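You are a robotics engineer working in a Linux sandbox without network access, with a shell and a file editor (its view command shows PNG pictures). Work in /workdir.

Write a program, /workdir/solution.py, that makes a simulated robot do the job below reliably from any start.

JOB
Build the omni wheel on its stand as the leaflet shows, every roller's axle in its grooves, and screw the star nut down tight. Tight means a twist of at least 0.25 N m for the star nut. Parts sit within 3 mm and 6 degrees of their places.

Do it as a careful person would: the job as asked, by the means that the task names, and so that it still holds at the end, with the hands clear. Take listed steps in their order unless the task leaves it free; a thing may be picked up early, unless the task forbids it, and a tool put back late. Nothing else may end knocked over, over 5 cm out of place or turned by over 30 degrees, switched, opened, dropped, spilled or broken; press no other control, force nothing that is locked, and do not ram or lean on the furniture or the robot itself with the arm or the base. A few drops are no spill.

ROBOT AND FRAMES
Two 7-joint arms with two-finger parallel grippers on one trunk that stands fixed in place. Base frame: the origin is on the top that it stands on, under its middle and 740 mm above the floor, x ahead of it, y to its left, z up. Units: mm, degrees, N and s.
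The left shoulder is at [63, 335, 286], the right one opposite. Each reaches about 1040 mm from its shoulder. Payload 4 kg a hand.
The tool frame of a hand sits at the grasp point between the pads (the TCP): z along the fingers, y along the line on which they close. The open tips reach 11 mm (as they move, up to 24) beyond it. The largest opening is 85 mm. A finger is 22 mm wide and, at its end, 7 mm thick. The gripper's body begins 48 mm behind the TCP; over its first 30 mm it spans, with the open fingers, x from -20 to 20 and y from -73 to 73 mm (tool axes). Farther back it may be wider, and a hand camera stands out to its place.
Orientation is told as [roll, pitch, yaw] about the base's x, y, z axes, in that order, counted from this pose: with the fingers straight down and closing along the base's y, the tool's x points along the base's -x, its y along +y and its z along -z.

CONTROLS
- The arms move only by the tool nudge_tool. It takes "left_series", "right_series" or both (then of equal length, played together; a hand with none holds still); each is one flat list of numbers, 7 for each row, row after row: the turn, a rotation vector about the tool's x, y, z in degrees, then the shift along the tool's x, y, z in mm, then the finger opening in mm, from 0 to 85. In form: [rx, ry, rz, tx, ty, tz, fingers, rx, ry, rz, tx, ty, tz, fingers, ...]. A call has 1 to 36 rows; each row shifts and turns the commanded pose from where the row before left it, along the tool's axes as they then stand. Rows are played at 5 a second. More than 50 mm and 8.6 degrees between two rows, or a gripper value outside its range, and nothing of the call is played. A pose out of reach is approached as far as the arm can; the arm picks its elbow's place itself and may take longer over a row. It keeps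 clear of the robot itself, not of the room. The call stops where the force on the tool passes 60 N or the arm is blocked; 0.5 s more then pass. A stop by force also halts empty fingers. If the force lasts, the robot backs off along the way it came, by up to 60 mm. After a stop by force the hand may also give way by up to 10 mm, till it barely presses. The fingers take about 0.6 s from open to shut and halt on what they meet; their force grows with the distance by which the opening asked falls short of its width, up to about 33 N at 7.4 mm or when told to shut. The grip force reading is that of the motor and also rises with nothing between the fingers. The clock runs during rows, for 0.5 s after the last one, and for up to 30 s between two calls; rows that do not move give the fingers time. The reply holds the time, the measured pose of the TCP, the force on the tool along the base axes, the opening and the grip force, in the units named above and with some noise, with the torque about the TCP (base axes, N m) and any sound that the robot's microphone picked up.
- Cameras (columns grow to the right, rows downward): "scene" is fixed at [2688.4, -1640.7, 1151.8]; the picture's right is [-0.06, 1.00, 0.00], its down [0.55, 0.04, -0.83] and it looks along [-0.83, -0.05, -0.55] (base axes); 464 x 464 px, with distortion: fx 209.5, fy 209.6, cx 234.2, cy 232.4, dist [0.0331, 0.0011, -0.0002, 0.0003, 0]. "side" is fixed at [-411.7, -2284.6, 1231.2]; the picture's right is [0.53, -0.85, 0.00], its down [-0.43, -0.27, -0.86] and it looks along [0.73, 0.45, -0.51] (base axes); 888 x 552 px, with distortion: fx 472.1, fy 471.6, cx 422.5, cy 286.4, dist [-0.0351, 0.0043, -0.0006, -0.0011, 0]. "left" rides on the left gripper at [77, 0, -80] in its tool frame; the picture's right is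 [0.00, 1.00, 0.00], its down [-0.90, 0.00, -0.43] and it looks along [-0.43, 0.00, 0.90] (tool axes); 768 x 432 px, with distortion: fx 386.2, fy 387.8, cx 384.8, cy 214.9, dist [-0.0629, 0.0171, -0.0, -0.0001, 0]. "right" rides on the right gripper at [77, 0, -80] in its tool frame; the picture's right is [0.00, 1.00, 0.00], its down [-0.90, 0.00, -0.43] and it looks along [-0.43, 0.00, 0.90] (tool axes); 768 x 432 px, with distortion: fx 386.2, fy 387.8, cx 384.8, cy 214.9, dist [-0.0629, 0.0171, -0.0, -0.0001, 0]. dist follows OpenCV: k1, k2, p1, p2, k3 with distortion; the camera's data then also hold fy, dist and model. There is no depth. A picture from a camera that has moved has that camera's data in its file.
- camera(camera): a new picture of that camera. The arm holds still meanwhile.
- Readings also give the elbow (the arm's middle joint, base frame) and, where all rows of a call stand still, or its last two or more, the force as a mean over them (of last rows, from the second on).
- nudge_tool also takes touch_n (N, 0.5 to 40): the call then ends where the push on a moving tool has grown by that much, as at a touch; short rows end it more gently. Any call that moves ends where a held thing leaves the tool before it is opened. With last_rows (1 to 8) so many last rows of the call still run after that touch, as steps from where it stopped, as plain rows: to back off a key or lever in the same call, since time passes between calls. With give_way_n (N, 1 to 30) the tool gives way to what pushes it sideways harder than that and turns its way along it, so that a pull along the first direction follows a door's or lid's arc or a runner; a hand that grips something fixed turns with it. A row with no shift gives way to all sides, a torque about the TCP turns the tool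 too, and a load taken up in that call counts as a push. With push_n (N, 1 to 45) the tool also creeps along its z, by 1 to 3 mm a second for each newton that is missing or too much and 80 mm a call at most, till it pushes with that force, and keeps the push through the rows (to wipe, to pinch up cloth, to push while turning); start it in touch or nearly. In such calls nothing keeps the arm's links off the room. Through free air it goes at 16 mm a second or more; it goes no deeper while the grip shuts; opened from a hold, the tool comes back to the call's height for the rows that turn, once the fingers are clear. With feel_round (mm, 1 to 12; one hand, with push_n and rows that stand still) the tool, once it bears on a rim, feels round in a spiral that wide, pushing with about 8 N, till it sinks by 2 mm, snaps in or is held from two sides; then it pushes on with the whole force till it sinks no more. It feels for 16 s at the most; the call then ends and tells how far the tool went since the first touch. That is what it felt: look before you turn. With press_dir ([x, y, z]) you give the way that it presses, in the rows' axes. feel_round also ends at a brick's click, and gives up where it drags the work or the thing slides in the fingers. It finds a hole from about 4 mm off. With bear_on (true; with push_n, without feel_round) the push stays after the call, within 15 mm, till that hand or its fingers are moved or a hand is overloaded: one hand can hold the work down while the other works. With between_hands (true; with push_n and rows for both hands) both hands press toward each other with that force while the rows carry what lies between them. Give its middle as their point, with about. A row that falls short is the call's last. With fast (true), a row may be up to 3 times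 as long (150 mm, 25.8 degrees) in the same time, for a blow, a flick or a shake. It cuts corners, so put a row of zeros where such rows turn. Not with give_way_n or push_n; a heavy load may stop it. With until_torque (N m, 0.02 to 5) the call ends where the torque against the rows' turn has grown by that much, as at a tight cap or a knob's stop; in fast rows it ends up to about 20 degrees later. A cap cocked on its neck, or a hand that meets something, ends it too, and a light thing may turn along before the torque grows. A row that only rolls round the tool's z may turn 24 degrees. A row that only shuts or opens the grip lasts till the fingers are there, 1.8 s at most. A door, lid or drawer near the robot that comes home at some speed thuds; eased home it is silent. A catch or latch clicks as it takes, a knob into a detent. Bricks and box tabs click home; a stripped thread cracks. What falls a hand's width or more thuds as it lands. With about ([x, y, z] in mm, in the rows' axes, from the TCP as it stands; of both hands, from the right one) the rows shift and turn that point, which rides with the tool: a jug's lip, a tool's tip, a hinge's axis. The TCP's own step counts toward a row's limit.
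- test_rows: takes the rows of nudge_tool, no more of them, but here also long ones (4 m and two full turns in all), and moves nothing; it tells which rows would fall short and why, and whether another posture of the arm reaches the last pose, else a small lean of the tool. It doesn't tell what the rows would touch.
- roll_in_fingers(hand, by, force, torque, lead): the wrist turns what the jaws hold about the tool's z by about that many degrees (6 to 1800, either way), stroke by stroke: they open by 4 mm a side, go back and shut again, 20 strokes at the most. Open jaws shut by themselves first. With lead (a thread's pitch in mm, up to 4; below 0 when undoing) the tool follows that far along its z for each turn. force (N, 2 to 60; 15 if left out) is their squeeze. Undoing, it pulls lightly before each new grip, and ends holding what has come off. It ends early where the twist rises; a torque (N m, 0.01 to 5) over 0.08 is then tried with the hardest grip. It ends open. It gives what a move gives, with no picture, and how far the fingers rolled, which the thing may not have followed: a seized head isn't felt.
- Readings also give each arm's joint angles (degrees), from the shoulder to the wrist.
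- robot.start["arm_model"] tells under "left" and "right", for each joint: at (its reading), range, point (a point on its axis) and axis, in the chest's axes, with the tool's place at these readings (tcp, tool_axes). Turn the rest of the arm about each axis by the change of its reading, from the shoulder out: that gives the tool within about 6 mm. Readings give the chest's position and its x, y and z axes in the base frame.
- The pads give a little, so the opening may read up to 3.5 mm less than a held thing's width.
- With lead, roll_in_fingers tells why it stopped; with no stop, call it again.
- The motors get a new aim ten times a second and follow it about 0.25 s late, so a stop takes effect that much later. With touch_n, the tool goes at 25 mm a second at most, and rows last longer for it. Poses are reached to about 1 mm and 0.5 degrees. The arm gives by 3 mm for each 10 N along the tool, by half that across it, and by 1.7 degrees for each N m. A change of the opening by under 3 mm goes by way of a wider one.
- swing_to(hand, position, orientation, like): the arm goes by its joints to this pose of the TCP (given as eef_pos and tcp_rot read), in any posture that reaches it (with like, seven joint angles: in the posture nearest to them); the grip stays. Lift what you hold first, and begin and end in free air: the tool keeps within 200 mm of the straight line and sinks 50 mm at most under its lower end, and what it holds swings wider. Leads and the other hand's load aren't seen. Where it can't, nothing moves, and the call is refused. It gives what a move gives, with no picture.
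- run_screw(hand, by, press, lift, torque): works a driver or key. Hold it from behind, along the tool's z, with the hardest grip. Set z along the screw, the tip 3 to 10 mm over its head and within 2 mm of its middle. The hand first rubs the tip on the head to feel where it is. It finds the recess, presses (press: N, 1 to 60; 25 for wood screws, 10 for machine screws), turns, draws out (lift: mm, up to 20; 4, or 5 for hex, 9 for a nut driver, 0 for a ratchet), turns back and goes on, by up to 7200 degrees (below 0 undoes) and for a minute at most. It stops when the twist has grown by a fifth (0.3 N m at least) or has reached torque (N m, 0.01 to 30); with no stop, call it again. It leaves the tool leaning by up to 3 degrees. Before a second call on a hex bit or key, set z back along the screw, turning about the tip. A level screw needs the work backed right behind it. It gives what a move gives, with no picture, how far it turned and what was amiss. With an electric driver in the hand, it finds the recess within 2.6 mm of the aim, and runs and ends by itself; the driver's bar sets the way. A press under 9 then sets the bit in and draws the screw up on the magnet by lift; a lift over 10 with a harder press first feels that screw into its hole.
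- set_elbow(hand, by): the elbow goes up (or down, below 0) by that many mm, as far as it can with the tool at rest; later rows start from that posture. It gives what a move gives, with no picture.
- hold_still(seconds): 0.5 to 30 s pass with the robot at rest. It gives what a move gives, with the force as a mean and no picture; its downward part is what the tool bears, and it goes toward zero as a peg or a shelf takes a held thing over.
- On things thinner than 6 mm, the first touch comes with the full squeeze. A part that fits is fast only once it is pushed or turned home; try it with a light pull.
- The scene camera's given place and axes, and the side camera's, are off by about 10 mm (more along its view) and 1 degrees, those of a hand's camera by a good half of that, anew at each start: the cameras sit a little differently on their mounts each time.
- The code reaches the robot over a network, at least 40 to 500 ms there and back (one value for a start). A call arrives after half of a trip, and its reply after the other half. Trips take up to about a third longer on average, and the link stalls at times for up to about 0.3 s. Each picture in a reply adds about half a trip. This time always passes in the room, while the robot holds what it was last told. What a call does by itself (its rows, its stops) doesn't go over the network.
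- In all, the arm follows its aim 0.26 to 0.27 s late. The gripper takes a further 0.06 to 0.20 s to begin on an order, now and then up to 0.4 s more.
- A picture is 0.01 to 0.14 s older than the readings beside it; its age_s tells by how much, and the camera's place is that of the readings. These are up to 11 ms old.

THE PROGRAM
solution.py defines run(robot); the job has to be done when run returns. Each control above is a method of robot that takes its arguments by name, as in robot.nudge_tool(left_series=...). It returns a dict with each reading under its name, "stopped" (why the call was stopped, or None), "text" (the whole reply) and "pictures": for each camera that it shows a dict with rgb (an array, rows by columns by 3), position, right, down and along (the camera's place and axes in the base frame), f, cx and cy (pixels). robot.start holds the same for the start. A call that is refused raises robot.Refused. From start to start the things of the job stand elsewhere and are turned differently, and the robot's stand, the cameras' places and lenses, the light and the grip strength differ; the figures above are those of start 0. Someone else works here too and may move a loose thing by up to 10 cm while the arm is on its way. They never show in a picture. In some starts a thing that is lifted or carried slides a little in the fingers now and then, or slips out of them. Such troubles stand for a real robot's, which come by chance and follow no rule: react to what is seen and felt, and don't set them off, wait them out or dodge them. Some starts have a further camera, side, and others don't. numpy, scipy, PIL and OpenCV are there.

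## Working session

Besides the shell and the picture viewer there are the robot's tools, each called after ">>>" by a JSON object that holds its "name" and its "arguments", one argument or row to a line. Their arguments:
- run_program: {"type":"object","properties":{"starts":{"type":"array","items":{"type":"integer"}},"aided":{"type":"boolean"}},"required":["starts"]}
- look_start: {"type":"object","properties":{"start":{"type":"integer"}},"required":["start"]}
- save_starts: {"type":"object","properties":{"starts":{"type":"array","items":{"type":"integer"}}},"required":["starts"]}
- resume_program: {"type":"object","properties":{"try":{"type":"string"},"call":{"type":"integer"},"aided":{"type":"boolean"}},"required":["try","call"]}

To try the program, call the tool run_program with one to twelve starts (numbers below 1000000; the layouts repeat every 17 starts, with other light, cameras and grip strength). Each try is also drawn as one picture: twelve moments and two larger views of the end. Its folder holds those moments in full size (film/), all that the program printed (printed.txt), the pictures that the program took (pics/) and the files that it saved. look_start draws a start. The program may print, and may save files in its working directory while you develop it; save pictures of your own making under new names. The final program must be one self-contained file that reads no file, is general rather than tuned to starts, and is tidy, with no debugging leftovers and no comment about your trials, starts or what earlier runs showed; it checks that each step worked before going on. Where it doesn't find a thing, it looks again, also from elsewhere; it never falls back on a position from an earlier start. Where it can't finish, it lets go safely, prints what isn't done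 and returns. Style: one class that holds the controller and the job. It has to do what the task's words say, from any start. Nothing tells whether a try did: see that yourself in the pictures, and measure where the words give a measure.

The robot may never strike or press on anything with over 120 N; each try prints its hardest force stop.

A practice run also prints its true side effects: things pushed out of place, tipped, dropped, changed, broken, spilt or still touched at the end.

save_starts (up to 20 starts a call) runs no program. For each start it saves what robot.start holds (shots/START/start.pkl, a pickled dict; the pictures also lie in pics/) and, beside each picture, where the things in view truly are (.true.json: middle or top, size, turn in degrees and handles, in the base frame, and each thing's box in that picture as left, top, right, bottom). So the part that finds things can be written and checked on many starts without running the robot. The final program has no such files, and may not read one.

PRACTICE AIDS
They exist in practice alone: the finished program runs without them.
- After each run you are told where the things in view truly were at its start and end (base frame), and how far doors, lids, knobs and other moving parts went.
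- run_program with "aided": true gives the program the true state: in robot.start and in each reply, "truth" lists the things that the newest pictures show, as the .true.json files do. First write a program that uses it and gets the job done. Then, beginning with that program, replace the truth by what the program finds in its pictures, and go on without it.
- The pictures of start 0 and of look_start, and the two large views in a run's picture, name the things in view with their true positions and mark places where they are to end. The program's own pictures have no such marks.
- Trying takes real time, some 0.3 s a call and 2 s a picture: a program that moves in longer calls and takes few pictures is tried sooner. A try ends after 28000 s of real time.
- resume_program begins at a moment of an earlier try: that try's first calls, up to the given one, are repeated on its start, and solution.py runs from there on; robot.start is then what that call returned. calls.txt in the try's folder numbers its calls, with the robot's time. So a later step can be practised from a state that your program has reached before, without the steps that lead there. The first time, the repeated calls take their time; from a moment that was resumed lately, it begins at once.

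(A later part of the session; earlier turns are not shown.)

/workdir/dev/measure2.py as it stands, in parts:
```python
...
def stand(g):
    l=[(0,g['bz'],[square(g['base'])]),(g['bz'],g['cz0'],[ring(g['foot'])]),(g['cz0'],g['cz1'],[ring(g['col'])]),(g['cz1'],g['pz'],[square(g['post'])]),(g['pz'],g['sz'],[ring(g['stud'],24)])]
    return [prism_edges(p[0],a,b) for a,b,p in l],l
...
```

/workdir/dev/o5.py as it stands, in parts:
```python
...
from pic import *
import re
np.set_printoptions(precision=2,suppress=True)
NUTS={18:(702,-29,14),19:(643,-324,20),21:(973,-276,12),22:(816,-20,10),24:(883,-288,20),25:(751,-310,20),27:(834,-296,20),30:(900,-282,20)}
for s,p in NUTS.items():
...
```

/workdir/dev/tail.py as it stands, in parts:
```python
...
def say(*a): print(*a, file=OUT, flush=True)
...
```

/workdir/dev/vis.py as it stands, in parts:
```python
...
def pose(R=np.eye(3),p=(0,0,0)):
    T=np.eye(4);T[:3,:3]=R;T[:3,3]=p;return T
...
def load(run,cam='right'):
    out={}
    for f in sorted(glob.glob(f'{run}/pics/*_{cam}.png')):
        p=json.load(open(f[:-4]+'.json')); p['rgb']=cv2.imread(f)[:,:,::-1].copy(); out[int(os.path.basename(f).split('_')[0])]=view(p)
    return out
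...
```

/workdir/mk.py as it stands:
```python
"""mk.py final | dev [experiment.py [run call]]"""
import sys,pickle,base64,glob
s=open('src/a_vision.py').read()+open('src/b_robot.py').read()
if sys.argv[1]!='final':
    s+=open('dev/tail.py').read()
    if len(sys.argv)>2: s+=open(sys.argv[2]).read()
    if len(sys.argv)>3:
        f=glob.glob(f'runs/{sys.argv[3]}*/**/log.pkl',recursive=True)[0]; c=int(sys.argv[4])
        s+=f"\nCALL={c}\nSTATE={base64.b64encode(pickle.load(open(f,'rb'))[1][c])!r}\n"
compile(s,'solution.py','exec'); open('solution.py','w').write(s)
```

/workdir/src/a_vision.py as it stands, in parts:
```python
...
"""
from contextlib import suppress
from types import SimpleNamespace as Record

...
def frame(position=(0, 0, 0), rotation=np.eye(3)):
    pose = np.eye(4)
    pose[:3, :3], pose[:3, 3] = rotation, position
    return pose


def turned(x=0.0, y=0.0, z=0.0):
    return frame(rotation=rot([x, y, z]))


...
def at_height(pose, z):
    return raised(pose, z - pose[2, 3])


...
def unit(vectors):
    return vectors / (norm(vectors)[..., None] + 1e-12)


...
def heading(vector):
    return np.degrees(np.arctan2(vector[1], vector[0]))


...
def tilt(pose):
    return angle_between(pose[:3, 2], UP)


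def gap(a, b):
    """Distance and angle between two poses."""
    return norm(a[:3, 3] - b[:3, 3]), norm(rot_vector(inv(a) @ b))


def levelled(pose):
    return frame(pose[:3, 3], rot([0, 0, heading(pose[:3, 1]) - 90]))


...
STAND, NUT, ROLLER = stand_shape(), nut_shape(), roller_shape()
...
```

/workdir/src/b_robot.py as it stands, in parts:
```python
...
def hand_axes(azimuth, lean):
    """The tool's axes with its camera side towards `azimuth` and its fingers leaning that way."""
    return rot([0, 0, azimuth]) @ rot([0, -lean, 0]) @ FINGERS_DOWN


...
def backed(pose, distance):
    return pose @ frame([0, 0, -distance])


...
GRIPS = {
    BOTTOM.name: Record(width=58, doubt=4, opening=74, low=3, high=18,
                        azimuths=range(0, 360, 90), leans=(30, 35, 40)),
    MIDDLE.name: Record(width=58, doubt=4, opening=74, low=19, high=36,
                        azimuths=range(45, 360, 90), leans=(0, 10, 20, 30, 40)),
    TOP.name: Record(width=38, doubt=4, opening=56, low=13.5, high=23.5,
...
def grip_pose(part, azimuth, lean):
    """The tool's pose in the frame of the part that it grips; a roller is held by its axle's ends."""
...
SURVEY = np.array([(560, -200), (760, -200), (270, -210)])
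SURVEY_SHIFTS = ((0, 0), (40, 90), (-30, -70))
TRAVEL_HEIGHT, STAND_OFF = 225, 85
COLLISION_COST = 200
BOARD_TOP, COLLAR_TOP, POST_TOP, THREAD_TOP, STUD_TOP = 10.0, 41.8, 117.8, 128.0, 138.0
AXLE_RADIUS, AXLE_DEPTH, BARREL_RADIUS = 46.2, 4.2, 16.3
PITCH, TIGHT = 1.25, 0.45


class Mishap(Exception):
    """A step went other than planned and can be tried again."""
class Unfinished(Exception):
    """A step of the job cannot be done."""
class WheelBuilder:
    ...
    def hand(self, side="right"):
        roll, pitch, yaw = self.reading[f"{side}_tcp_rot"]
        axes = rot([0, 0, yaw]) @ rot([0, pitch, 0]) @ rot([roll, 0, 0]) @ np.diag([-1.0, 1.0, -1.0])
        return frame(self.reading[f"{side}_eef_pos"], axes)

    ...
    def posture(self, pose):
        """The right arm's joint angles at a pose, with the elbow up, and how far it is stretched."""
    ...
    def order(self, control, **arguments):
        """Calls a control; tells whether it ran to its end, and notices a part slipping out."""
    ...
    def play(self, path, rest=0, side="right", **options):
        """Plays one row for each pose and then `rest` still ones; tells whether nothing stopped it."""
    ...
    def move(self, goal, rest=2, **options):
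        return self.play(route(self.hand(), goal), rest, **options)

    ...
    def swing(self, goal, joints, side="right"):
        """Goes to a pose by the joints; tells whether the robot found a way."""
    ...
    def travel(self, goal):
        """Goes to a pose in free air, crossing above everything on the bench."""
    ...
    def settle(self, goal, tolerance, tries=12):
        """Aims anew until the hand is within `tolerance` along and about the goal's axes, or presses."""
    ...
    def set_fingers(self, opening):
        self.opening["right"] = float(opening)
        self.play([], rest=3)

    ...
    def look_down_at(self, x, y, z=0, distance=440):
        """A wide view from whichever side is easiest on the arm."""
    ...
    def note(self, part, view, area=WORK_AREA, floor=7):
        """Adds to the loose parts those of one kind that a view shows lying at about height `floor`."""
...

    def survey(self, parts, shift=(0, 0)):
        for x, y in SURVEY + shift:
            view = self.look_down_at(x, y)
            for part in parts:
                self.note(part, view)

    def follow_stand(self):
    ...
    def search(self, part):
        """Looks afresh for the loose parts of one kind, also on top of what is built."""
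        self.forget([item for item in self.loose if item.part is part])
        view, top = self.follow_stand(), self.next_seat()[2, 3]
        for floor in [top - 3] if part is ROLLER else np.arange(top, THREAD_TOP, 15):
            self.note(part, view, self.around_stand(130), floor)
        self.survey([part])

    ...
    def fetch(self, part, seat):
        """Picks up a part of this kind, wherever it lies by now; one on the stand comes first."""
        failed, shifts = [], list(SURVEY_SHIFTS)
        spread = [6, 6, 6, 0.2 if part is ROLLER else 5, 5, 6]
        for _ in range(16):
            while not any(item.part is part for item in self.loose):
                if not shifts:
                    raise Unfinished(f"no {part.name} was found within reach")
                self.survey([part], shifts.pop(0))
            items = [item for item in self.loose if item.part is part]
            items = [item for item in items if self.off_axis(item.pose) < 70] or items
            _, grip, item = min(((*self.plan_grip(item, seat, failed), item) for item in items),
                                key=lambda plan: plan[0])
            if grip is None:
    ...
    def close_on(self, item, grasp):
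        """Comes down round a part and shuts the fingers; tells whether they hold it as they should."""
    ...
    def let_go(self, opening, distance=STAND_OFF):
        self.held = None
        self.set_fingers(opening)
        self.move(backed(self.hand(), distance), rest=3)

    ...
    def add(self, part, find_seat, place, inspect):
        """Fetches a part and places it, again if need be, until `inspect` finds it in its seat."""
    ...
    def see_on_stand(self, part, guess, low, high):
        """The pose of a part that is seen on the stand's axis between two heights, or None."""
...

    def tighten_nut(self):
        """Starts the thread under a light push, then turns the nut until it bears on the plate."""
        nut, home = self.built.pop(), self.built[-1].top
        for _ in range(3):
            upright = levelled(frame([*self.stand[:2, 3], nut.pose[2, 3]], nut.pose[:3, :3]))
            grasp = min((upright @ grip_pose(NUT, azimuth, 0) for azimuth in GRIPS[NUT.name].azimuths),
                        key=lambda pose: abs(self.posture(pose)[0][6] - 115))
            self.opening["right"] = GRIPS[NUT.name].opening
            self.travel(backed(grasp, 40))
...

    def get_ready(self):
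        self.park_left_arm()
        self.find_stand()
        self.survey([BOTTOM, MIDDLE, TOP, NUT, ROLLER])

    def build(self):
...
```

```bash
cd /workdir && cp src/b_robot.py dev/b_robot_v3.py && python3 - <<'E'
p='src/b_robot.py'; s=open(p).read()
old=s[s.index("    def tighten_nut(self):"):s.index("    def get_ready(self):")]
new='''    def screw_down(self):
        """Turns the nut stroke by stroke; tells whether it stood a firm twist twice running."""
        firm = 0
        for _ in range(7):
            self.settle(frame([*self.stand[:2, 3], self.hand()[2, 3]],
                              hand_axes(heading(self.hand()[:3, 0]), 0)), [0.5, 0.5, 1, 0.6, 0.6, 3])
            self.order(self.robot.roll_in_fingers, hand="right", by=900, lead=PITCH, force=15, torque=TWIST)
            stop = self.reading["stopped"] or ""
            slipping_at = re.search(r"about ([\\d.]+) N m", stop)
            twist = TWIST if "torque asked for" in stop else float(slipping_at[1]) if slipping_at else 0
            firm = firm + 1 if twist > 2 * TIGHT else 0
            if firm == 2:
                return True
        return False

    def tighten_nut(self):
        """Starts the thread under a light push, then turns the nut until it bears on the plate."""
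        nut, home = self.built.pop(), self.built[-1].top
        for _ in range(3):
            upright = levelled(frame([*self.stand[:2, 3], nut.pose[2, 3]], nut.pose[:3, :3]))
            grasp = min((upright @ grip_pose(NUT, azimuth, 0) for azimuth in GRIPS[NUT.name].azimuths),
                        key=lambda pose: abs(self.posture(pose)[0][6] - 115))
            self.opening["right"] = GRIPS[NUT.name].opening
            self.travel(backed(grasp, 40))
            self.close_on(nut, grasp)
            self.play([self.hand() @ turned(z=angle) for angle in range(12, 181, 12)], rest=1,
                      push_n=4, until_torque=0.3)
            self.set_fingers(56)
            self.move(self.hand() @ turned(z=-120))
            tight = self.screw_down()
            self.let_go(60)
            nut.pose = self.see_on_stand(NUT, at_height(self.stand, home + 1), home - 4, STUD_TOP)
            if nut.pose is None:
                break
            if tight and nut.pose[2, 3] < home + 4:
                return
        raise Unfinished("the star nut is not tight on the plate")

'''
s=s.replace(old,new)
s=s.replace("PITCH, TIGHT = 1.25, 0.45\n","PITCH = 1.25\nTIGHT, TWIST = 0.25, 0.8  # N m: what the job asks for, and what the wrist is told to reach\n")
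# later surveys: several floors
s=s.replace('''    def survey(self, parts, shift=(0, 0)):
        for x, y in SURVEY + shift:
            view = self.look_down_at(x, y)
            for part in parts:
                self.note(part, view)
''','''    def has_loose(self, part):
        return any(item.part is part for item in self.loose)

    def survey(self, parts, shift=(0, 0)):
        """Looks over the bench; parts that do not lie on it are looked for on top of other things."""
        views = [self.look_down_at(x, y) for x, y in SURVEY + shift]
        for floor in FLOORS:
            for view in views:
                for part in parts:
                    self.note(part, view, floor=floor)
            parts = [part for part in parts if not self.has_loose(part)]
''')
s=s.replace("while not any(item.part is part for item in self.loose):","while not self.has_loose(part):")
s=s.replace("SURVEY_SHIFTS = ((0, 0), (40, 90), (-30, -70))\n","SURVEY_SHIFTS = ((0, 0), (40, 90), (-30, -70))\nFLOORS = (7, 25, 45)\n")
open(p,'w').write(s)
p='src/a_vision.py'; s=open(p).read()
s=s.replace("from contextlib import suppress\n","import re\nfrom contextlib import suppress\n")
open(p,'w').write(s)
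E
cat > dev/e5.py <<'E'
# stress test: parts are let fall in mid-carry
import random
def main(b):
    rnd = random.Random(int(abs(b.reading['right_eef_pos'][0]*10)) + SEED)
    _cross = WheelBuilder.cross; dropped = set()
    def truth(part):
        t = b.robot.camera(camera='scene').get('truth', []); t = t['things'] if isinstance(t, dict) else t
        return [(x['name'][-12:], x['centre'], x.get('tilt')) for x in t if part.name.split()[-1] in x['name'] and 'cradle' not in x['name'] and 'board' not in x['name'] and not (part is ROLLER and abs(x['centre'][2] - 26) < 1.5 and not x.get('tilt'))]
    def cross(self, goal):
        key = len(self.built)
        if self.held is not None and self.held.firm and key not in dropped and gap(self.hand(), goal)[0] > 120:
            dropped.add(key)
            if rnd.random() < (0.3 if self.held.part is ROLLER else 0.6):
                part = self.held.part; share = rnd.uniform(0.15, 0.7); a = self.hand()
                qa, qb = self.posture(a)[0], self.posture(goal)[0]
                mid = frame(a[:3, 3] + share * (goal[:3, 3] - a[:3, 3]), hand_axes(heading(a[:3, 0]) - share * (qb[6] - qa[6]) + share * (qb[0] - qa[0]), 180 - tilt(a)))
                if self.swing(mid, self.posture(mid)[0]):
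                    step = self.hand()[:3, :3].T @ unit(goal[:3, 3] - a[:3, 3]) * 12
                    self.reading = self.robot.nudge_tool(right_series=[v for o in (0, 85, 85, 85, 85) for v in (0, 0, 0, *step.tolist(), o)])
                    self.held.firm = False; self.set_fingers(0); self.play([], rest=8)
                    say(f"!! DROP {part.name} at {self.hand()[:3, 3]} (call {N[0]})"); say('TRUTH', truth(part))
                    raise Mishap('dropped')
        return _cross(self, goal)
    WheelBuilder.cross = cross
    b.build()
SEED = 0
E
python3 mk.py dev dev/e5.py && python3 -c "
import json,glob
f=sorted(glob.glob('shots/0/**/*scene*.true.json',recursive=True))[0]
t=json.load(open(f)); t=t['things'] if isinstance(t,dict) else t
for x in t: print({k:v for k,v in x.items() if k!='box'})
" | cut -c1-200
```

```text
{'name': 'wheel stand', 'centre': [510.0, -138.0, 69.0], 'size': [140.0, 140.0, 138.0], 'yaw': 0.0, 'tilt': 0, 'foot_top_z': [0.0, 138.0]}
{'name': 'rubber roller', 'centre': [204.0, -125.0, 29.0], 'size': [62.0, 32.0, 32.0], 'yaw': -1.0, 'tilt': 15, 'foot_top_z': [9.0, 48.0]}
{'name': 'rubber roller', 'centre': [202.0, -185.0, 29.0], 'size': [62.0, 32.0, 32.0], 'yaw': -1.0, 'tilt': 15, 'foot_top_z': [9.0, 48.0]}
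{'name': 'rubber roller', 'centre': [201.0, -245.0, 29.0], 'size': [62.0, 32.0, 32.0], 'yaw': -1.0, 'tilt': 15, 'foot_top_z': [9.0, 48.0]}
{'name': 'rubber roller', 'centre': [199.0, -305.0, 29.0], 'size': [62.0, 32.0, 32.0], 'yaw': -1.0, 'tilt': 15, 'foot_top_z': [9.0, 48.0]}
{'name': 'rubber roller', 'centre': [306.0, -128.0, 29.0], 'size': [62.0, 32.0, 32.0], 'yaw': -1.0, 'tilt': 15, 'foot_top_z': [9.0, 48.0]}
{'name': 'rubber roller', 'centre': [304.0, -188.0, 29.0], 'size': [62.0, 32.0, 32.0], 'yaw': -1.0, 'tilt': 15, 'foot_top_z': [9.0, 48.0]}
{'name': 'rubber roller', 'centre': [303.0, -248.0, 29.0], 'size': [62.0, 32.0, 32.0], 'yaw': -1.0, 'tilt': 15, 'foot_top_z': [9.0, 48.0]}
{'name': 'rubber roller', 'centre': [301.0, -308.0, 29.0], 'size': [62.0, 32.0, 32.0], 'yaw': -1.0, 'tilt': 15, 'foot_top_z': [9.0, 48.0]}
{'name': 'wheel plate', 'centre': [667.0, -272.0, 19.0], 'size': [112.0, 112.0, 18.0], 'yaw': -21.0, 'tilt': 0, 'foot_top_z': [10.0, 28.0]}
{'name': 'wheel plate', 'centre': [703.0, -122.0, 28.0], 'size': [122.0, 122.0, 36.0], 'yaw': -8.0, 'tilt': 0, 'foot_top_z': [10.0, 46.0]}
{'name': 'wheel plate', 'centre': [888.0, -227.0, 22.0], 'size': [122.0, 122.0, 24.0], 'yaw': -23.0, 'tilt': 0, 'foot_top_z': [10.0, 34.0]}
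{'name': 'star nut', 'centre': [516.0, -298.0, 10.0], 'size': [45.0, 40.0, 19.0], 'yaw': 107.0, 'tilt': 0, 'foot_top_z': [0.0, 19.0]}
{'name': 'omni wheel leaflet', 'centre': [452.0, 105.0, 133.0], 'size': [420.0, 193.0, 265.0], 'yaw': 9.0, 'tilt': 0, 'foot_top_z': [0.0, 265.0]}
{'name': 'omni wheel parts board', 'centre': [776.0, -200.0, 5.0], 'size': [290.0, 290.0, 10.0], 'yaw': -2.0, 'tilt': 0, 'foot_top_z': [0.0, 10.0]}
```

```bash
cd /workdir && sed -i "s/not (part is ROLLER and abs(x\['centre'\]\[2\] - 26) < 1.5 and not x.get('tilt'))/not (part is ROLLER and x['centre'][2] in (29, 56, 92))/" dev/e5.py && python3 mk.py dev dev/e5.py && grep -n "29, 56" solution.py | cut -c1-80
```

```text
1321:        return [(x['name'][-12:], x['centre'], x.get('tilt')) for x in t if
```

>>> {"name": "run_program", "arguments": {
  "starts": [1,2,4,5,6,8,10,11,12,13,14,26],
  "aided": true
}}

```text
start 1: the program ran to its end; ended at 687 s after 308 calls; force stops 0; side effects: none; picture: runs/019_start1/film.png
truly, at the start (base frame, mm): wheel stand middle [513.0, -94.0, 69.0], turned -164.0 degrees; rubber roller middle [210.0, -123.0, 29.0], turned -4.0 degrees; rubber roller middle [206.0, -183.0, 29.0], turned -4.0 degrees; rubber roller middle [202.0, -243.0, 29.0], turned -4.0 degrees; rubber roller middle [199.0, -303.0, 29.0], turned -4.0 degrees; rubber roller middle [312.0, -129.0, 29.0], turned -4.0 degrees; rubber roller middle [308.0, -189.0, 29.0], turned -4.0 degrees; rubber roller middle [304.0, -249.0, 29.0], turned -4.0 degrees; rubber roller middle [301.0, -309.0, 29.0], turned -4.0 degrees; wheel plate middle [492.0, -312.0, 9.0], turned 25.0 degrees; wheel plate middle [679.0, -307.0, 28.0], turned -39.0 degrees; wheel plate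 middle [891.0, -242.0, 22.0], turned -115.0 degrees; star nut middle [702.0, -29.0, 14.0], turned -91.0 degrees; omni wheel leaflet middle [436.0, 124.0, 133.0], turned 5.0 degrees; omni wheel parts board middle [770.0, -188.0, 5.0], turned 0.0 degrees
truly, at the end (base frame, mm): wheel stand middle [513.0, -94.0, 69.0], turned -164.0 degrees; rubber roller middle [521.0, -139.0, 56.0], turned 12.0 degrees; rubber roller middle [205.0, -183.0, 29.0], turned -3.0 degrees; rubber roller middle [202.0, -243.0, 29.0], turned -3.0 degrees; rubber roller middle [198.0, -303.0, 29.0], turned -3.0 degrees; rubber roller middle [467.0, -104.0, 56.0], turned -78.0 degrees; rubber roller middle [557.0, -83.0, 56.0], turned 102.0 degrees; rubber roller middle [503.0, -49.0, 56.0], turned -168.0 degrees; rubber roller middle [300.0, -309.0, 29.0], turned -3.0 degrees; wheel plate middle [513.0, -94.0, 51.0], turned 12.0 degrees; wheel plate middle [548.0, -204.0, 49.0], turned -12.0 degrees; wheel plate middle [892.0, -242.0, 22.0], turned -115.0 degrees; star nut middle [702.0, -28.0, 14.0], turned -91.0 degrees; omni wheel leaflet middle [436.0, 124.0, 133.0], turned 5.0 degrees; omni wheel parts board middle [255.0, -215.0, 16.0], turned -3.0 degrees
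truly, parts that move: brown mailer left inner wall turns from 90 (shut) to 0 (open) degrees: 0 at the start, 0 to 0 on the way, 0 at the end
Stopped because no white plate was found within reach. Not done: the white plate, the upper rollers, the yellow plate, putting the star nut on, tightening the star nut.
calls 308 real 1020 cpu 127

start 2: the program ran to its end; ended at 1089 s after 585 calls; force stops 0; side effects: none; picture: runs/019_start2/film.png
truly, at the start (base frame, mm): wheel stand middle [523.0, -105.0, 69.0], turned 3.0 degrees; rubber roller middle [193.0, -118.0, 29.0], turned 2.0 degrees; rubber roller middle [195.0, -178.0, 29.0], turned 2.0 degrees; rubber roller middle [198.0, -238.0, 29.0], turned 2.0 degrees; rubber roller middle [200.0, -298.0, 29.0], turned 2.0 degrees; rubber roller middle [295.0, -114.0, 29.0], turned 2.0 degrees; rubber roller middle [297.0, -174.0, 29.0], turned 2.0 degrees; rubber roller middle [300.0, -234.0, 29.0], turned 2.0 degrees; rubber roller middle [302.0, -294.0, 29.0], turned 2.0 degrees; wheel plate middle [490.0, -274.0, 9.0], turned -146.0 degrees; wheel plate middle [689.0, -136.0, 28.0], turned -8.0 degrees; wheel plate middle [865.0, -330.0, 22.0], turned -85.0 degrees; star nut middle [643.0, -324.0, 20.0], turned 48.0 degrees; omni wheel leaflet middle [526.0, 132.0, 133.0], turned -14.0 degrees; omni wheel parts board middle [247.0, -205.0, 16.0], turned 2.0 degrees; omni wheel parts board middle [762.0, -213.0, 5.0], turned -2.0 degrees
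truly, at the end (base frame, mm): wheel stand middle [523.0, -105.0, 69.0], turned 3.0 degrees; rubber roller middle [193.0, -118.0, 29.0], turned 2.0 degrees; rubber roller middle [195.0, -178.0, 29.0], turned 2.0 degrees; rubber roller middle [198.0, -238.0, 29.0], turned 2.0 degrees; rubber roller middle [200.0, -298.0, 29.0], turned 2.0 degrees; rubber roller middle [295.0, -114.0, 29.0], turned 2.0 degrees; rubber roller middle [491.0, -272.0, 16.0], turned 124.0 degrees; rubber roller middle [570.0, -103.0, 63.0], turned 93.0 degrees; rubber roller middle [302.0, -294.0, 29.0], turned 2.0 degrees; wheel plate middle [522.0, -105.0, 51.0], turned 93.0 degrees; wheel plate middle [689.0, -136.0, 28.0], turned -8.0 degrees; wheel plate middle [865.0, -330.0, 22.0], turned -85.0 degrees; star nut middle [643.0, -324.0, 20.0], turned 48.0 degrees; omni wheel leaflet middle [526.0, 132.0, 133.0], turned -14.0 degrees; omni wheel parts board middle [248.0, -205.0, 16.0], turned 2.0 degrees
Stopped because the roller does not go into its place. Not done: the lower rollers, the white plate, the upper rollers, the yellow plate, putting the star nut on, tightening the star nut.
calls 585 real 1500 cpu 143

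start 4: the program ran to its end; ended at 1295 s after 559 calls; force stops 0; side effects: none; picture: runs/019_start4/film.png
truly, at the start (base frame, mm): wheel stand middle [491.0, -139.0, 69.0], turned 0.0 degrees; rubber roller middle [208.0, -93.0, 29.0], turned -1.0 degrees; rubber roller middle [207.0, -153.0, 29.0], turned -1.0 degrees; rubber roller middle [205.0, -213.0, 29.0], turned -1.0 degrees; rubber roller middle [204.0, -273.0, 29.0], turned -1.0 degrees; rubber roller middle [310.0, -96.0, 29.0], turned -1.0 degrees; rubber roller middle [309.0, -156.0, 29.0], turned -1.0 degrees; rubber roller middle [307.0, -216.0, 29.0], turned -1.0 degrees; rubber roller middle [306.0, -276.0, 29.0], turned -1.0 degrees; wheel plate middle [677.0, -313.0, 19.0], turned 101.0 degrees; wheel plate middle [739.0, -121.0, 28.0], turned -56.0 degrees; wheel plate middle [954.0, -123.0, 22.0], turned -165.0 degrees; star nut middle [973.0, -276.0, 12.0], turned 125.0 degrees; omni wheel leaflet middle [420.0, 119.0, 133.0], turned -10.0 degrees; omni wheel parts board middle [257.0, -184.0, 16.0], turned -1.0 degrees
truly, at the end (base frame, mm): wheel stand middle [491.0, -139.0, 69.0], turned 0.0 degrees; rubber roller middle [458.0, -108.0, 92.0], turned -135.0 degrees; rubber roller middle [459.0, -173.0, 92.0], turned -45.0 degrees; rubber roller middle [524.0, -172.0, 92.0], turned 45.0 degrees; rubber roller middle [523.0, -107.0, 92.0], turned -45.0 degrees; rubber roller middle [445.0, -141.0, 56.0], turned 90.0 degrees; rubber roller middle [492.0, -186.0, 56.0], turned 0.0 degrees; rubber roller middle [491.0, -94.0, 56.0], turned -180.0 degrees; rubber roller middle [538.0, -139.0, 56.0], turned 90.0 degrees; wheel plate middle [491.0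, -140.0, 51.0], turned 90.0 degrees; wheel plate middle [491.0, -140.0, 78.0], turned 0.0 degrees; wheel plate middle [491.0, -140.0, 108.0], turned -180.0 degrees; star nut middle [491.0, -139.0, 129.0], turned 154.0 degrees; omni wheel leaflet middle [420.0, 119.0, 133.0], turned -10.0 degrees; omni wheel parts board middle [256.0, -184.0, 16.0], turned -2.0 degrees; omni wheel parts board middle [814.0, -178.0, 5.0], turned -1.0 degrees
truly, parts that move: brown mailer left inner wall turns from 90 (shut) to 0 (open) degrees: 0 at the start, 0 to 0 on the way, 0 at the end
calls 559 real 2457 cpu 123

start 5: the program ran to its end; ended at 1377 s after 588 calls; force stops 0; side effects: none; picture: runs/019_start5/film.png
truly, at the start (base frame, mm): wheel stand middle [511.0, -254.0, 69.0], turned 163.0 degrees; rubber roller middle [188.0, -127.0, 29.0], turned 9.0 degrees; rubber roller middle [198.0, -186.0, 29.0], turned 9.0 degrees; rubber roller middle [207.0, -245.0, 29.0], turned 9.0 degrees; rubber roller middle [217.0, -304.0, 29.0], turned 9.0 degrees; rubber roller middle [289.0, -110.0, 29.0], turned 9.0 degrees; rubber roller middle [298.0, -169.0, 29.0], turned 9.0 degrees; rubber roller middle [308.0, -229.0, 29.0], turned 9.0 degrees; rubber roller middle [318.0, -288.0, 29.0], turned 9.0 degrees; wheel plate middle [689.0, -333.0, 19.0], turned 91.0 degrees; wheel plate middle [705.0, -124.0, 28.0], turned -5.0 degrees; wheel plate middle [883.0, -155.0, 22.0], turned 82.0 degrees; star nut middle [816.0, -20.0, 10.0], turned 50.0 degrees; omni wheel leaflet middle [518.0, 85.0, 133.0], turned 2.0 degrees; omni wheel parts board middle [253.0, -207.0, 16.0], turned 9.0 degrees
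truly, at the end (base frame, mm): wheel stand middle [511.0, -254.0, 69.0], turned 163.0 degrees; rubber roller middle [555.0, -268.0, 56.0], turned 74.0 degrees; rubber roller middle [470.0, -277.0, 92.0], turned -61.0 degrees; rubber roller middle [533.0, -295.0, 92.0], turned 29.0 degrees; rubber roller middle [551.0, -232.0, 92.0], turned -61.0 degrees; rubber roller middle [467.0, -242.0, 56.0], turned -106.0 degrees; rubber roller middle [524.0, -210.0, 56.0], turned 164.0 degrees; rubber roller middle [498.0, -299.0, 56.0], turned -16.0 degrees; rubber roller middle [488.0, -215.0, 92.0], turned -151.0 degrees; wheel plate middle [511.0, -254.0, 51.0], turned 74.0 degrees; wheel plate middle [511.0, -255.0, 78.0], turned 74.0 degrees; wheel plate middle [511.0, -254.0, 108.0], turned -16.0 degrees; star nut middle [511.0, -254.0, 129.0], turned 20.0 degrees; omni wheel parts board middle [251.0, -207.0, 16.0], turned 9.0 degrees; omni wheel leaflet middle [518.0, 85.0, 133.0], turned 2.0 degrees; omni wheel parts board middle [781.0, -197.0, 5.0], turned 1.0 degrees
calls 587 real 2562 cpu 143

start 6: the program ran to its end; ended at 1292 s after 548 calls; force stops 0; side effects: none; picture: runs/019_start6/film.png
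truly, at the start (base frame, mm): wheel stand middle [498.0, -121.0, 69.0], turned 164.0 degrees; rubber roller middle [185.0, -101.0, 29.0], turned 7.0 degrees; rubber roller middle [192.0, -161.0, 29.0], turned 7.0 degrees; rubber roller middle [199.0, -220.0, 29.0], turned 7.0 degrees; rubber roller middle [206.0, -280.0, 29.0], turned 7.0 degrees; rubber roller middle [286.0, -89.0, 29.0], turned 7.0 degrees; rubber roller middle [293.0, -149.0, 29.0], turned 7.0 degrees; rubber roller middle [300.0, -208.0, 29.0], turned 7.0 degrees; rubber roller middle [307.0, -268.0, 29.0], turned 7.0 degrees; wheel plate middle [749.0, -325.0, 19.0], turned -114.0 degrees; wheel plate middle [719.0, -117.0, 28.0], turned -10.0 degrees; wheel plate middle [882.0, -62.0, 22.0], turned 78.0 degrees; star nut middle [539.0, -251.0, 10.0], turned 176.0 degrees; omni wheel leaflet middle [530.0, 153.0, 133.0], turned 18.0 degrees; omni wheel parts board middle [246.0, -184.0, 16.0], turned 7.0 degrees
truly, at the end (base frame, mm): wheel stand middle [499.0, -121.0, 69.0], turned 164.0 degrees; rubber roller middle [413.0, -66.0, 16.0], turned -66.0 degrees; rubber roller middle [542.0, -135.0, 56.0], turned 72.0 degrees; rubber roller middle [479.0, -80.0, 92.0], turned -153.0 degrees; rubber roller middle [459.0, -143.0, 92.0], turned -63.0 degrees; rubber roller middle [485.0, -164.0, 56.0], turned 162.0 degrees; rubber roller middle [455.0, -107.0, 56.0], turned -108.0 degrees; rubber roller middle [512.0, -78.0, 56.0], turned 162.0 degrees; rubber roller middle [520.0, -162.0, 92.0], turned -152.0 degrees; wheel plate middle [498.0, -121.0, 51.0], turned -108.0 degrees; wheel plate middle [499.0, -121.0, 78.0], turned -18.0 degrees; wheel plate middle [882.0, -62.0, 22.0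], turned 78.0 degrees; star nut middle [539.0, -251.0, 10.0], turned 176.0 degrees; omni wheel leaflet middle [529.0, 159.0, 133.0], turned 17.0 degrees; omni wheel parts board middle [242.0, -185.0, 16.0], turned 6.0 degrees
truly, parts that move: brown mailer left inner wall turns from 90 (shut) to 0 (open) degrees: 0 at the start, 0 to 0 on the way, 0 at the end
Stopped because the roller could not be picked up. Not done: the upper rollers, the yellow plate, putting the star nut on, tightening the star nut.
calls 548 real 2220 cpu 115

start 8: the program ran to its end; ended at 1169 s after 469 calls; force stops 0; side effects: none; picture: runs/019_start8/film.png
truly, at the start (base frame, mm): wheel stand middle [499.0, -92.0, 69.0], turned 98.0 degrees; rubber roller middle [211.0, -135.0, 29.0], turned 1.0 degrees; rubber roller middle [212.0, -195.0, 29.0], turned 1.0 degrees; rubber roller middle [213.0, -255.0, 29.0], turned 1.0 degrees; rubber roller middle [214.0, -315.0, 29.0], turned 1.0 degrees; rubber roller middle [313.0, -133.0, 29.0], turned 1.0 degrees; rubber roller middle [314.0, -193.0, 29.0], turned 1.0 degrees; rubber roller middle [315.0, -253.0, 29.0], turned 1.0 degrees; rubber roller middle [316.0, -313.0, 29.0], turned 1.0 degrees; wheel plate middle [610.0, -296.0, 17.0], turned -85.0 degrees; wheel plate middle [745.0, -89.0, 28.0], turned 142.0 degrees; wheel plate middle [922.0, -85.0, 22.0], turned -79.0 degrees; star nut middle [751.0, -310.0, 20.0], turned -48.0 degrees; omni wheel leaflet middle [473.0, 137.0, 133.0], turned 3.0 degrees; omni wheel parts board middle [263.0, -223.0, 16.0], turned 1.0 degrees; omni wheel parts board middle [775.0, -177.0, 5.0], turned -2.0 degrees
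truly, at the end (base frame, mm): wheel stand middle [499.0, -92.0, 69.0], turned 98.0 degrees; rubber roller middle [450.0, -95.0, 62.0], turned -85.0 degrees; rubber roller middle [211.0, -195.0, 29.0], turned 1.0 degrees; rubber roller middle [212.0, -255.0, 29.0], turned 1.0 degrees; rubber roller middle [213.0, -315.0, 29.0], turned 1.0 degrees; rubber roller middle [456.0, -96.0, 31.0], turned -88.0 degrees; rubber roller middle [544.0, -87.0, 56.0], turned 95.0 degrees; rubber roller middle [495.0, -46.0, 56.0], turned -175.0 degrees; rubber roller middle [477.0, -94.0, 79.0], turned 98.0 degrees; wheel plate middle [499.0, -92.0, 51.0], turned -85.0 degrees; wheel plate middle [745.0, -89.0, 28.0], turned 142.0 degrees; wheel plate middle [922.0, -85.0, 22.0], turned -79.0 degrees; star nut middle [751.0, -310.0, 20.0], turned -48.0 degrees; omni wheel leaflet middle [473.0, 137.0, 133.0], turned 3.0 degrees; omni wheel parts board middle [263.0, -223.0, 16.0], turned 1.0 degrees
Stopped because the roller does not go into its place. Not done: the lower rollers, the white plate, the upper rollers, the yellow plate, putting the star nut on, tightening the star nut.
calls 469 real 1548 cpu 129

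start 10: the program ran to its end; ended at 1351 s after 602 calls; force stops 0; side effects: omni outer was dropped, not set down; omni middle was dropped, not set down; omni inner was dropped, not set down; picture: runs/019_start10/film.png
truly, at the start (base frame, mm): wheel stand middle [508.0, -276.0, 69.0], turned 147.0 degrees; rubber roller middle [225.0, -109.0, 29.0], turned -11.0 degrees; rubber roller middle [214.0, -168.0, 29.0], turned -11.0 degrees; rubber roller middle [203.0, -227.0, 29.0], turned -11.0 degrees; rubber roller middle [191.0, -286.0, 29.0], turned -11.0 degrees; rubber roller middle [325.0, -129.0, 29.0], turned -11.0 degrees; rubber roller middle [314.0, -188.0, 29.0], turned -11.0 degrees; rubber roller middle [303.0, -247.0, 29.0], turned -11.0 degrees; rubber roller middle [291.0, -306.0, 29.0], turned -11.0 degrees; wheel plate middle [701.0, -240.0, 19.0], turned 7.0 degrees; wheel plate middle [693.0, -90.0, 28.0], turned -3.0 degrees; wheel plate middle [922.0, -120.0, 21.0], turned 138.0 degrees; star nut middle [834.0, -296.0, 20.0], turned 41.0 degrees; omni wheel leaflet middle [526.0, 148.0, 133.0], turned 3.0 degrees; omni wheel parts board middle [772.0, -161.0, 5.0], turned 3.0 degrees; omni wheel parts board middle [258.0, -207.0, 16.0], turned -11.0 degrees
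truly, at the end (base frame, mm): wheel stand middle [508.0, -276.0, 69.0], turned 147.0 degrees; rubber roller middle [464.0, -285.0, 92.0], turned -78.0 degrees; rubber roller middle [499.0, -230.0, 92.0], turned -168.0 degrees; rubber roller middle [518.0, -321.0, 92.0], turned 12.0 degrees; rubber roller middle [553.0, -267.0, 92.0], turned 102.0 degrees; rubber roller middle [547.0, -301.0, 56.0], turned -123.0 degrees; rubber roller middle [470.0, -251.0, 56.0], turned -123.0 degrees; rubber roller middle [533.0, -238.0, 56.0], turned 147.0 degrees; rubber roller middle [483.0, -314.0, 56.0], turned -33.0 degrees; wheel plate middle [508.0, -276.0, 51.0], turned -123.0 degrees; wheel plate middle [508.0, -276.0, 78.0], turned -33.0 degrees; wheel plate middle [508.0, -276.0, 108.0], turned 147.0 degrees; star nut middle [508.0, -276.0, 129.0], turned 62.0 degrees; omni wheel leaflet middle [526.0, 148.0, 133.0], turned 3.0 degrees; omni wheel parts board middle [259.0, -207.0, 16.0], turned -11.0 degrees; omni wheel parts board middle [772.0, -161.0, 5.0], turned 3.0 degrees
truly, parts that move: brown mailer left inner wall turns from 90 (shut) to 0 (open) degrees: 0 at the start, 0 to 0 on the way, 0 at the end; brown mailer left lid wing turns from 90 (shut) to 0 (open) degrees: 0 at the start, 0 to 0 on the way, 0 at the end; brown mailer left front ear turns from 90 (shut) to 0 (open) degrees: -0 at the start, -0 to -0 on the way, -0 at the end
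calls 602 real 2579 cpu 149

start 11: the program ran to its end; ended at 1470 s after 657 calls; force stops 0; side effects: none; picture: runs/019_start11/film.png
truly, at the start (base frame, mm): wheel stand middle [502.0, -115.0, 69.0], turned 138.0 degrees; rubber roller middle [215.0, -125.0, 29.0], turned -9.0 degrees; rubber roller middle [205.0, -184.0, 29.0], turned -9.0 degrees; rubber roller middle [196.0, -244.0, 29.0], turned -9.0 degrees; rubber roller middle [186.0, -303.0, 29.0], turned -9.0 degrees; rubber roller middle [316.0, -141.0, 29.0], turned -9.0 degrees; rubber roller middle [306.0, -201.0, 29.0], turned -9.0 degrees; rubber roller middle [297.0, -260.0, 29.0], turned -9.0 degrees; rubber roller middle [287.0, -319.0, 29.0], turned -9.0 degrees; wheel plate middle [737.0, -296.0, 19.0], turned -112.0 degrees; wheel plate middle [704.0, -94.0, 28.0], turned -4.0 degrees; wheel plate middle [873.0, -43.0, 22.0], turned 132.0 degrees; star nut middle [576.0, -257.0, 10.0], turned -69.0 degrees; omni wheel leaflet middle [474.0, 140.0, 133.0], turned -10.0 degrees; omni wheel parts board middle [782.0, -166.0, 5.0], turned 2.0 degrees; omni wheel parts board middle [251.0, -221.0, 16.0], turned -9.0 degrees
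truly, at the end (base frame, mm): wheel stand middle [525.0, -166.0, 69.0], turned 137.0 degrees; rubber roller middle [494.0, -199.0, 56.0], turned -44.0 degrees; rubber roller middle [524.0, -120.0, 92.0], turned -178.0 degrees; rubber roller middle [479.0, -167.0, 92.0], turned -89.0 degrees; rubber roller middle [526.0, -213.0, 92.0], turned 2.0 degrees; rubber roller middle [351.0, -175.0, 26.0], turned -112.0 degrees; rubber roller middle [557.0, -133.0, 56.0], turned 137.0 degrees; rubber roller middle [493.0, -135.0, 56.0], turned -133.0 degrees; rubber roller middle [559.0, -198.0, 56.0], turned 47.0 degrees; wheel plate middle [526.0, -166.0, 51.0], turned -133.0 degrees; wheel plate middle [525.0, -166.0, 78.0], turned -43.0 degrees; wheel plate middle [873.0, -43.0, 22.0], turned 132.0 degrees; star nut middle [571.0, -258.0, 10.0], turned -73.0 degrees; omni wheel parts board middle [251.0, -221.0, 16.0], turned -9.0 degrees; omni wheel leaflet middle [474.0, 140.0, 133.0], turned -10.0 degrees; omni wheel parts board middle [782.0, -166.0, 5.0], turned 2.0 degrees
truly, parts that move: brown mailer left lid wing turns from 90 (shut) to 0 (open) degrees: 0 at the start, 0 to 0 on the way, 0 at the end
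Stopped because the roller could not be picked up. Not done: the upper rollers, the yellow plate, putting the star nut on, tightening the star nut.
calls 657 real 1888 cpu 118

start 12: the program ran to its end; ended at 1556 s after 665 calls; force stops 0; side effects: none; picture: runs/019_start12/film.png
truly, at the start (base frame, mm): wheel stand middle [486.0, -283.0, 69.0], turned -8.0 degrees; rubber roller middle [187.0, -132.0, 29.0], turned 11.0 degrees; rubber roller middle [199.0, -191.0, 29.0], turned 11.0 degrees; rubber roller middle [210.0, -250.0, 29.0], turned 11.0 degrees; rubber roller middle [221.0, -309.0, 29.0], turned 11.0 degrees; rubber roller middle [288.0, -113.0, 29.0], turned 11.0 degrees; rubber roller middle [299.0, -172.0, 29.0], turned 11.0 degrees; rubber roller middle [310.0, -231.0, 29.0], turned 11.0 degrees; rubber roller middle [321.0, -290.0, 29.0], turned 11.0 degrees; wheel plate middle [672.0, -290.0, 19.0], turned -128.0 degrees; wheel plate middle [506.0, -88.0, 18.0], turned 56.0 degrees; wheel plate middle [855.0, -179.0, 22.0], turned 106.0 degrees; star nut middle [867.0, -337.0, 20.0], turned 5.0 degrees; omni wheel leaflet middle [505.0, 156.0, 133.0], turned 5.0 degrees; omni wheel parts board middle [254.0, -210.0, 16.0], turned 11.0 degrees
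truly, at the end (base frame, mm): wheel stand middle [486.0, -283.0, 69.0], turned -8.0 degrees; rubber roller middle [480.0, -329.0, 56.0], turned -8.0 degrees; rubber roller middle [450.0, -310.0, 92.0], turned -53.0 degrees; rubber roller middle [514.0, -320.0, 92.0], turned 38.0 degrees; rubber roller middle [523.0, -255.0, 92.0], turned 127.0 degrees; rubber roller middle [493.0, -237.0, 56.0], turned 172.0 degrees; rubber roller middle [531.0, -290.0, 56.0], turned -98.0 degrees; rubber roller middle [459.0, -246.0, 92.0], turned -143.0 degrees; rubber roller middle [440.0, -277.0, 56.0], turned 82.0 degrees; wheel plate middle [486.0, -283.0, 51.0], turned -98.0 degrees; wheel plate middle [486.0, -283.0, 78.0], turned -7.0 degrees; wheel plate middle [486.0, -283.0, 108.0], turned 83.0 degrees; star nut middle [486.0, -283.0, 129.0], turned 32.0 degrees; omni wheel leaflet middle [505.0, 156.0, 133.0], turned 5.0 degrees; omni wheel parts board middle [254.0, -210.0, 16.0], turned 11.0 degrees; omni wheel parts board middle [793.0, -188.0, 5.0], turned -5.0 degrees
truly, parts that move: brown mailer left inner wall turns from 90 (shut) to 0 (open) degrees: 0 at the start, 0 to 0 on the way, 0 at the end
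calls 665 real 2840 cpu 159

start 13: the program ran to its end; ended at 934 s after 384 calls; force stops 0; side effects: none; picture: runs/019_start13/film.png
truly, at the start (base frame, mm): wheel stand middle [506.0, -213.0, 69.0], turned -71.0 degrees; rubber roller middle [202.0, -112.0, 29.0], turned 3.0 degrees; rubber roller middle [206.0, -171.0, 29.0], turned 3.0 degrees; rubber roller middle [209.0, -231.0, 29.0], turned 3.0 degrees; rubber roller middle [212.0, -291.0, 29.0], turned 3.0 degrees; rubber roller middle [304.0, -106.0, 29.0], turned 3.0 degrees; rubber roller middle [307.0, -166.0, 29.0], turned 3.0 degrees; rubber roller middle [311.0, -226.0, 29.0], turned 3.0 degrees; rubber roller middle [314.0, -286.0, 29.0], turned 3.0 degrees; wheel plate middle [739.0, -284.0, 19.0], turned 179.0 degrees; wheel plate middle [691.0, -121.0, 28.0], turned 172.0 degrees; wheel plate middle [890.0, -73.0, 21.0], turned -57.0 degrees; star nut middle [900.0, -282.0, 20.0], turned -66.0 degrees; omni wheel leaflet middle [409.0, 144.0, 133.0], turned 15.0 degrees; omni wheel parts board middle [258.0, -198.0, 16.0], turned 3.0 degrees
truly, at the end (base frame, mm): wheel stand middle [506.0, -213.0, 69.0], turned -71.0 degrees; rubber roller middle [526.0, -172.0, 92.0], turned 154.0 degrees; rubber roller middle [464.0, -193.0, 92.0], turned -116.0 degrees; rubber roller middle [487.0, -254.0, 92.0], turned -26.0 degrees; rubber roller middle [547.0, -233.0, 92.0], turned 64.0 degrees; rubber roller middle [463.0, -228.0, 56.0], turned 109.0 degrees; rubber roller middle [492.0, -170.0, 56.0], turned -161.0 degrees; rubber roller middle [549.0, -198.0, 56.0], turned 109.0 degrees; rubber roller middle [522.0, -257.0, 56.0], turned 19.0 degrees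; wheel plate middle [506.0, -213.0, 51.0], turned -161.0 degrees; wheel plate middle [506.0, -213.0, 78.0], turned -161.0 degrees; wheel plate middle [506.0, -213.0, 108.0], turned -161.0 degrees; star nut middle [506.0, -213.0, 129.0], turned -150.0 degrees; omni wheel leaflet middle [409.0, 144.0, 133.0], turned 15.0 degrees; omni wheel parts board middle [259.0, -198.0, 16.0], turned 3.0 degrees; omni wheel parts board middle [773.0, -219.0, 5.0], turned -3.0 degrees
truly, parts that move: brown mailer left inner wall turns from 90 (shut) to 0 (open) degrees: 0 at the start, 0 to 0 on the way, 0 at the end; brown mailer lid turns from 90 (shut) to 0 (open) degrees: -0 at the start, -0 to -0 on the way, -0 at the end
calls 384 real 1935 cpu 71

start 14: the program ran to its end; ended at 234 s after 102 calls; force stops 0; side effects: omni inner on the floor; picture: runs/019_start14/film.png
truly, at the start (base frame, mm): wheel stand middle [501.0, -209.0, 69.0], turned 120.0 degrees; rubber roller middle [208.0, -123.0, 29.0], turned -1.0 degrees; rubber roller middle [207.0, -183.0, 29.0], turned -1.0 degrees; rubber roller middle [207.0, -243.0, 29.0], turned -1.0 degrees; rubber roller middle [206.0, -303.0, 29.0], turned -1.0 degrees; rubber roller middle [310.0, -124.0, 29.0], turned -1.0 degrees; rubber roller middle [309.0, -184.0, 29.0], turned -1.0 degrees; rubber roller middle [309.0, -244.0, 29.0], turned -1.0 degrees; rubber roller middle [308.0, -304.0, 29.0], turned -1.0 degrees; wheel plate middle [716.0, -263.0, 19.0], turned -97.0 degrees; wheel plate middle [689.0, -113.0, 28.0], turned -3.0 degrees; wheel plate middle [864.0, -47.0, 22.0], turned -71.0 degrees; star nut middle [906.0, -188.0, 20.0], turned -147.0 degrees; omni wheel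 leaflet middle [457.0, 118.0, 133.0], turned 10.0 degrees; omni wheel parts board middle [768.0, -185.0, 5.0], turned 3.0 degrees
truly, at the end (base frame, mm): wheel stand middle [501.0, -209.0, 69.0], turned 120.0 degrees; rubber roller middle [208.0, -123.0, 29.0], turned -1.0 degrees; rubber roller middle [207.0, -183.0, 29.0], turned -1.0 degrees; rubber roller middle [207.0, -243.0, 29.0], turned -1.0 degrees; rubber roller middle [206.0, -303.0, 29.0], turned -1.0 degrees; rubber roller middle [310.0, -124.0, 29.0], turned -1.0 degrees; rubber roller middle [309.0, -184.0, 29.0], turned -1.0 degrees; rubber roller middle [309.0, -244.0, 29.0], turned -1.0 degrees; rubber roller middle [308.0, -304.0, 29.0], turned -1.0 degrees; wheel plate middle [621.0, -535.0, -731.0], turned 125.0 degrees; wheel plate middle [689.0, -113.0, 28.0], turned -3.0 degrees; wheel plate middle [864.0, -47.0, 22.0], turned -71.0 degrees; star nut middle [906.0, -188.0, 20.0], turned -147.0 degrees; omni wheel leaflet middle [457.0, 118.0, 133.0], turned 10.0 degrees; omni wheel parts board middle [258.0, -212.0, 16.0], turned -1.0 degrees
truly, parts that move: brown mailer left inner wall turns from 90 (shut) to 0 (open) degrees: 0 at the start, 0 to 0 on the way, 0 at the end
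Stopped because no orange plate was found within reach. Not done: the orange plate, the lower rollers, the white plate, the upper rollers, the yellow plate, putting the star nut on, tightening the star nut.
calls 102 real 438 cpu 47

start 26: the program ran to its end; ended at 1172 s after 441 calls; force stops 0; side effects: omni roller7 on the floor; picture: runs/019_start26/film.png
truly, at the start (base frame, mm): wheel stand middle [515.0, -91.0, 69.0], turned -73.0 degrees; rubber roller middle [196.0, -93.0, 29.0], turned 2.0 degrees; rubber roller middle [197.0, -153.0, 29.0], turned 2.0 degrees; rubber roller middle [199.0, -213.0, 29.0], turned 2.0 degrees; rubber roller middle [200.0, -273.0, 29.0], turned 2.0 degrees; rubber roller middle [298.0, -90.0, 29.0], turned 2.0 degrees; rubber roller middle [299.0, -150.0, 29.0], turned 2.0 degrees; rubber roller middle [301.0, -210.0, 29.0], turned 2.0 degrees; rubber roller middle [302.0, -270.0, 29.0], turned 2.0 degrees; wheel plate middle [711.0, -311.0, 19.0], turned 42.0 degrees; wheel plate middle [713.0, -131.0, 28.0], turned 4.0 degrees; wheel plate middle [855.0, -31.0, 22.0], turned -10.0 degrees; star nut middle [966.0, -211.0, 11.0], turned 35.0 degrees; omni wheel leaflet middle [554.0, 151.0, 133.0], turned 1.0 degrees; omni wheel parts board middle [249.0, -181.0, 16.0], turned 2.0 degrees
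truly, at the end (base frame, mm): wheel stand middle [515.0, -91.0, 69.0], turned -73.0 degrees; rubber roller middle [476.0, -69.0, 92.0], turned -119.0 degrees; rubber roller middle [529.0, -135.0, 56.0], turned 16.0 degrees; rubber roller middle [538.0, -51.0, 92.0], turned 151.0 degrees; rubber roller middle [494.0, -131.0, 92.0], turned -29.0 degrees; rubber roller middle [471.0, -104.0, 56.0], turned -74.0 degrees; rubber roller middle [503.0, -47.0, 56.0], turned -164.0 degrees; rubber roller middle [559.0, -78.0, 56.0], turned 106.0 degrees; rubber roller middle [956.0, -260.0, -724.0], turned -54.0 degrees; wheel plate middle [516.0, -91.0, 51.0], turned 107.0 degrees; wheel plate middle [516.0, -91.0, 78.0], turned 16.0 degrees; wheel plate middle [855.0, -31.0, 22.0], turned -10.0 degrees; star nut middle [966.0, -211.0, 11.0], turned 35.0 degrees; omni wheel parts board middle [799.0, -192.0, 5.0], turned 10.0 degrees; omni wheel leaflet middle [554.0, 151.0, 133.0], turned 1.0 degrees; omni wheel parts board middle [250.0, -181.0, 16.0], turned 2.0 degrees
truly, parts that move: brown mailer left lid wing turns from 90 (shut) to 0 (open) degrees: 0 at the start, 0 to 0 on the way, 0 at the end
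Stopped because no roller was found within reach. Not done: the upper rollers, the yellow plate, putting the star nut on, tightening the star nut.
calls 441 real 1603 cpu 162
```

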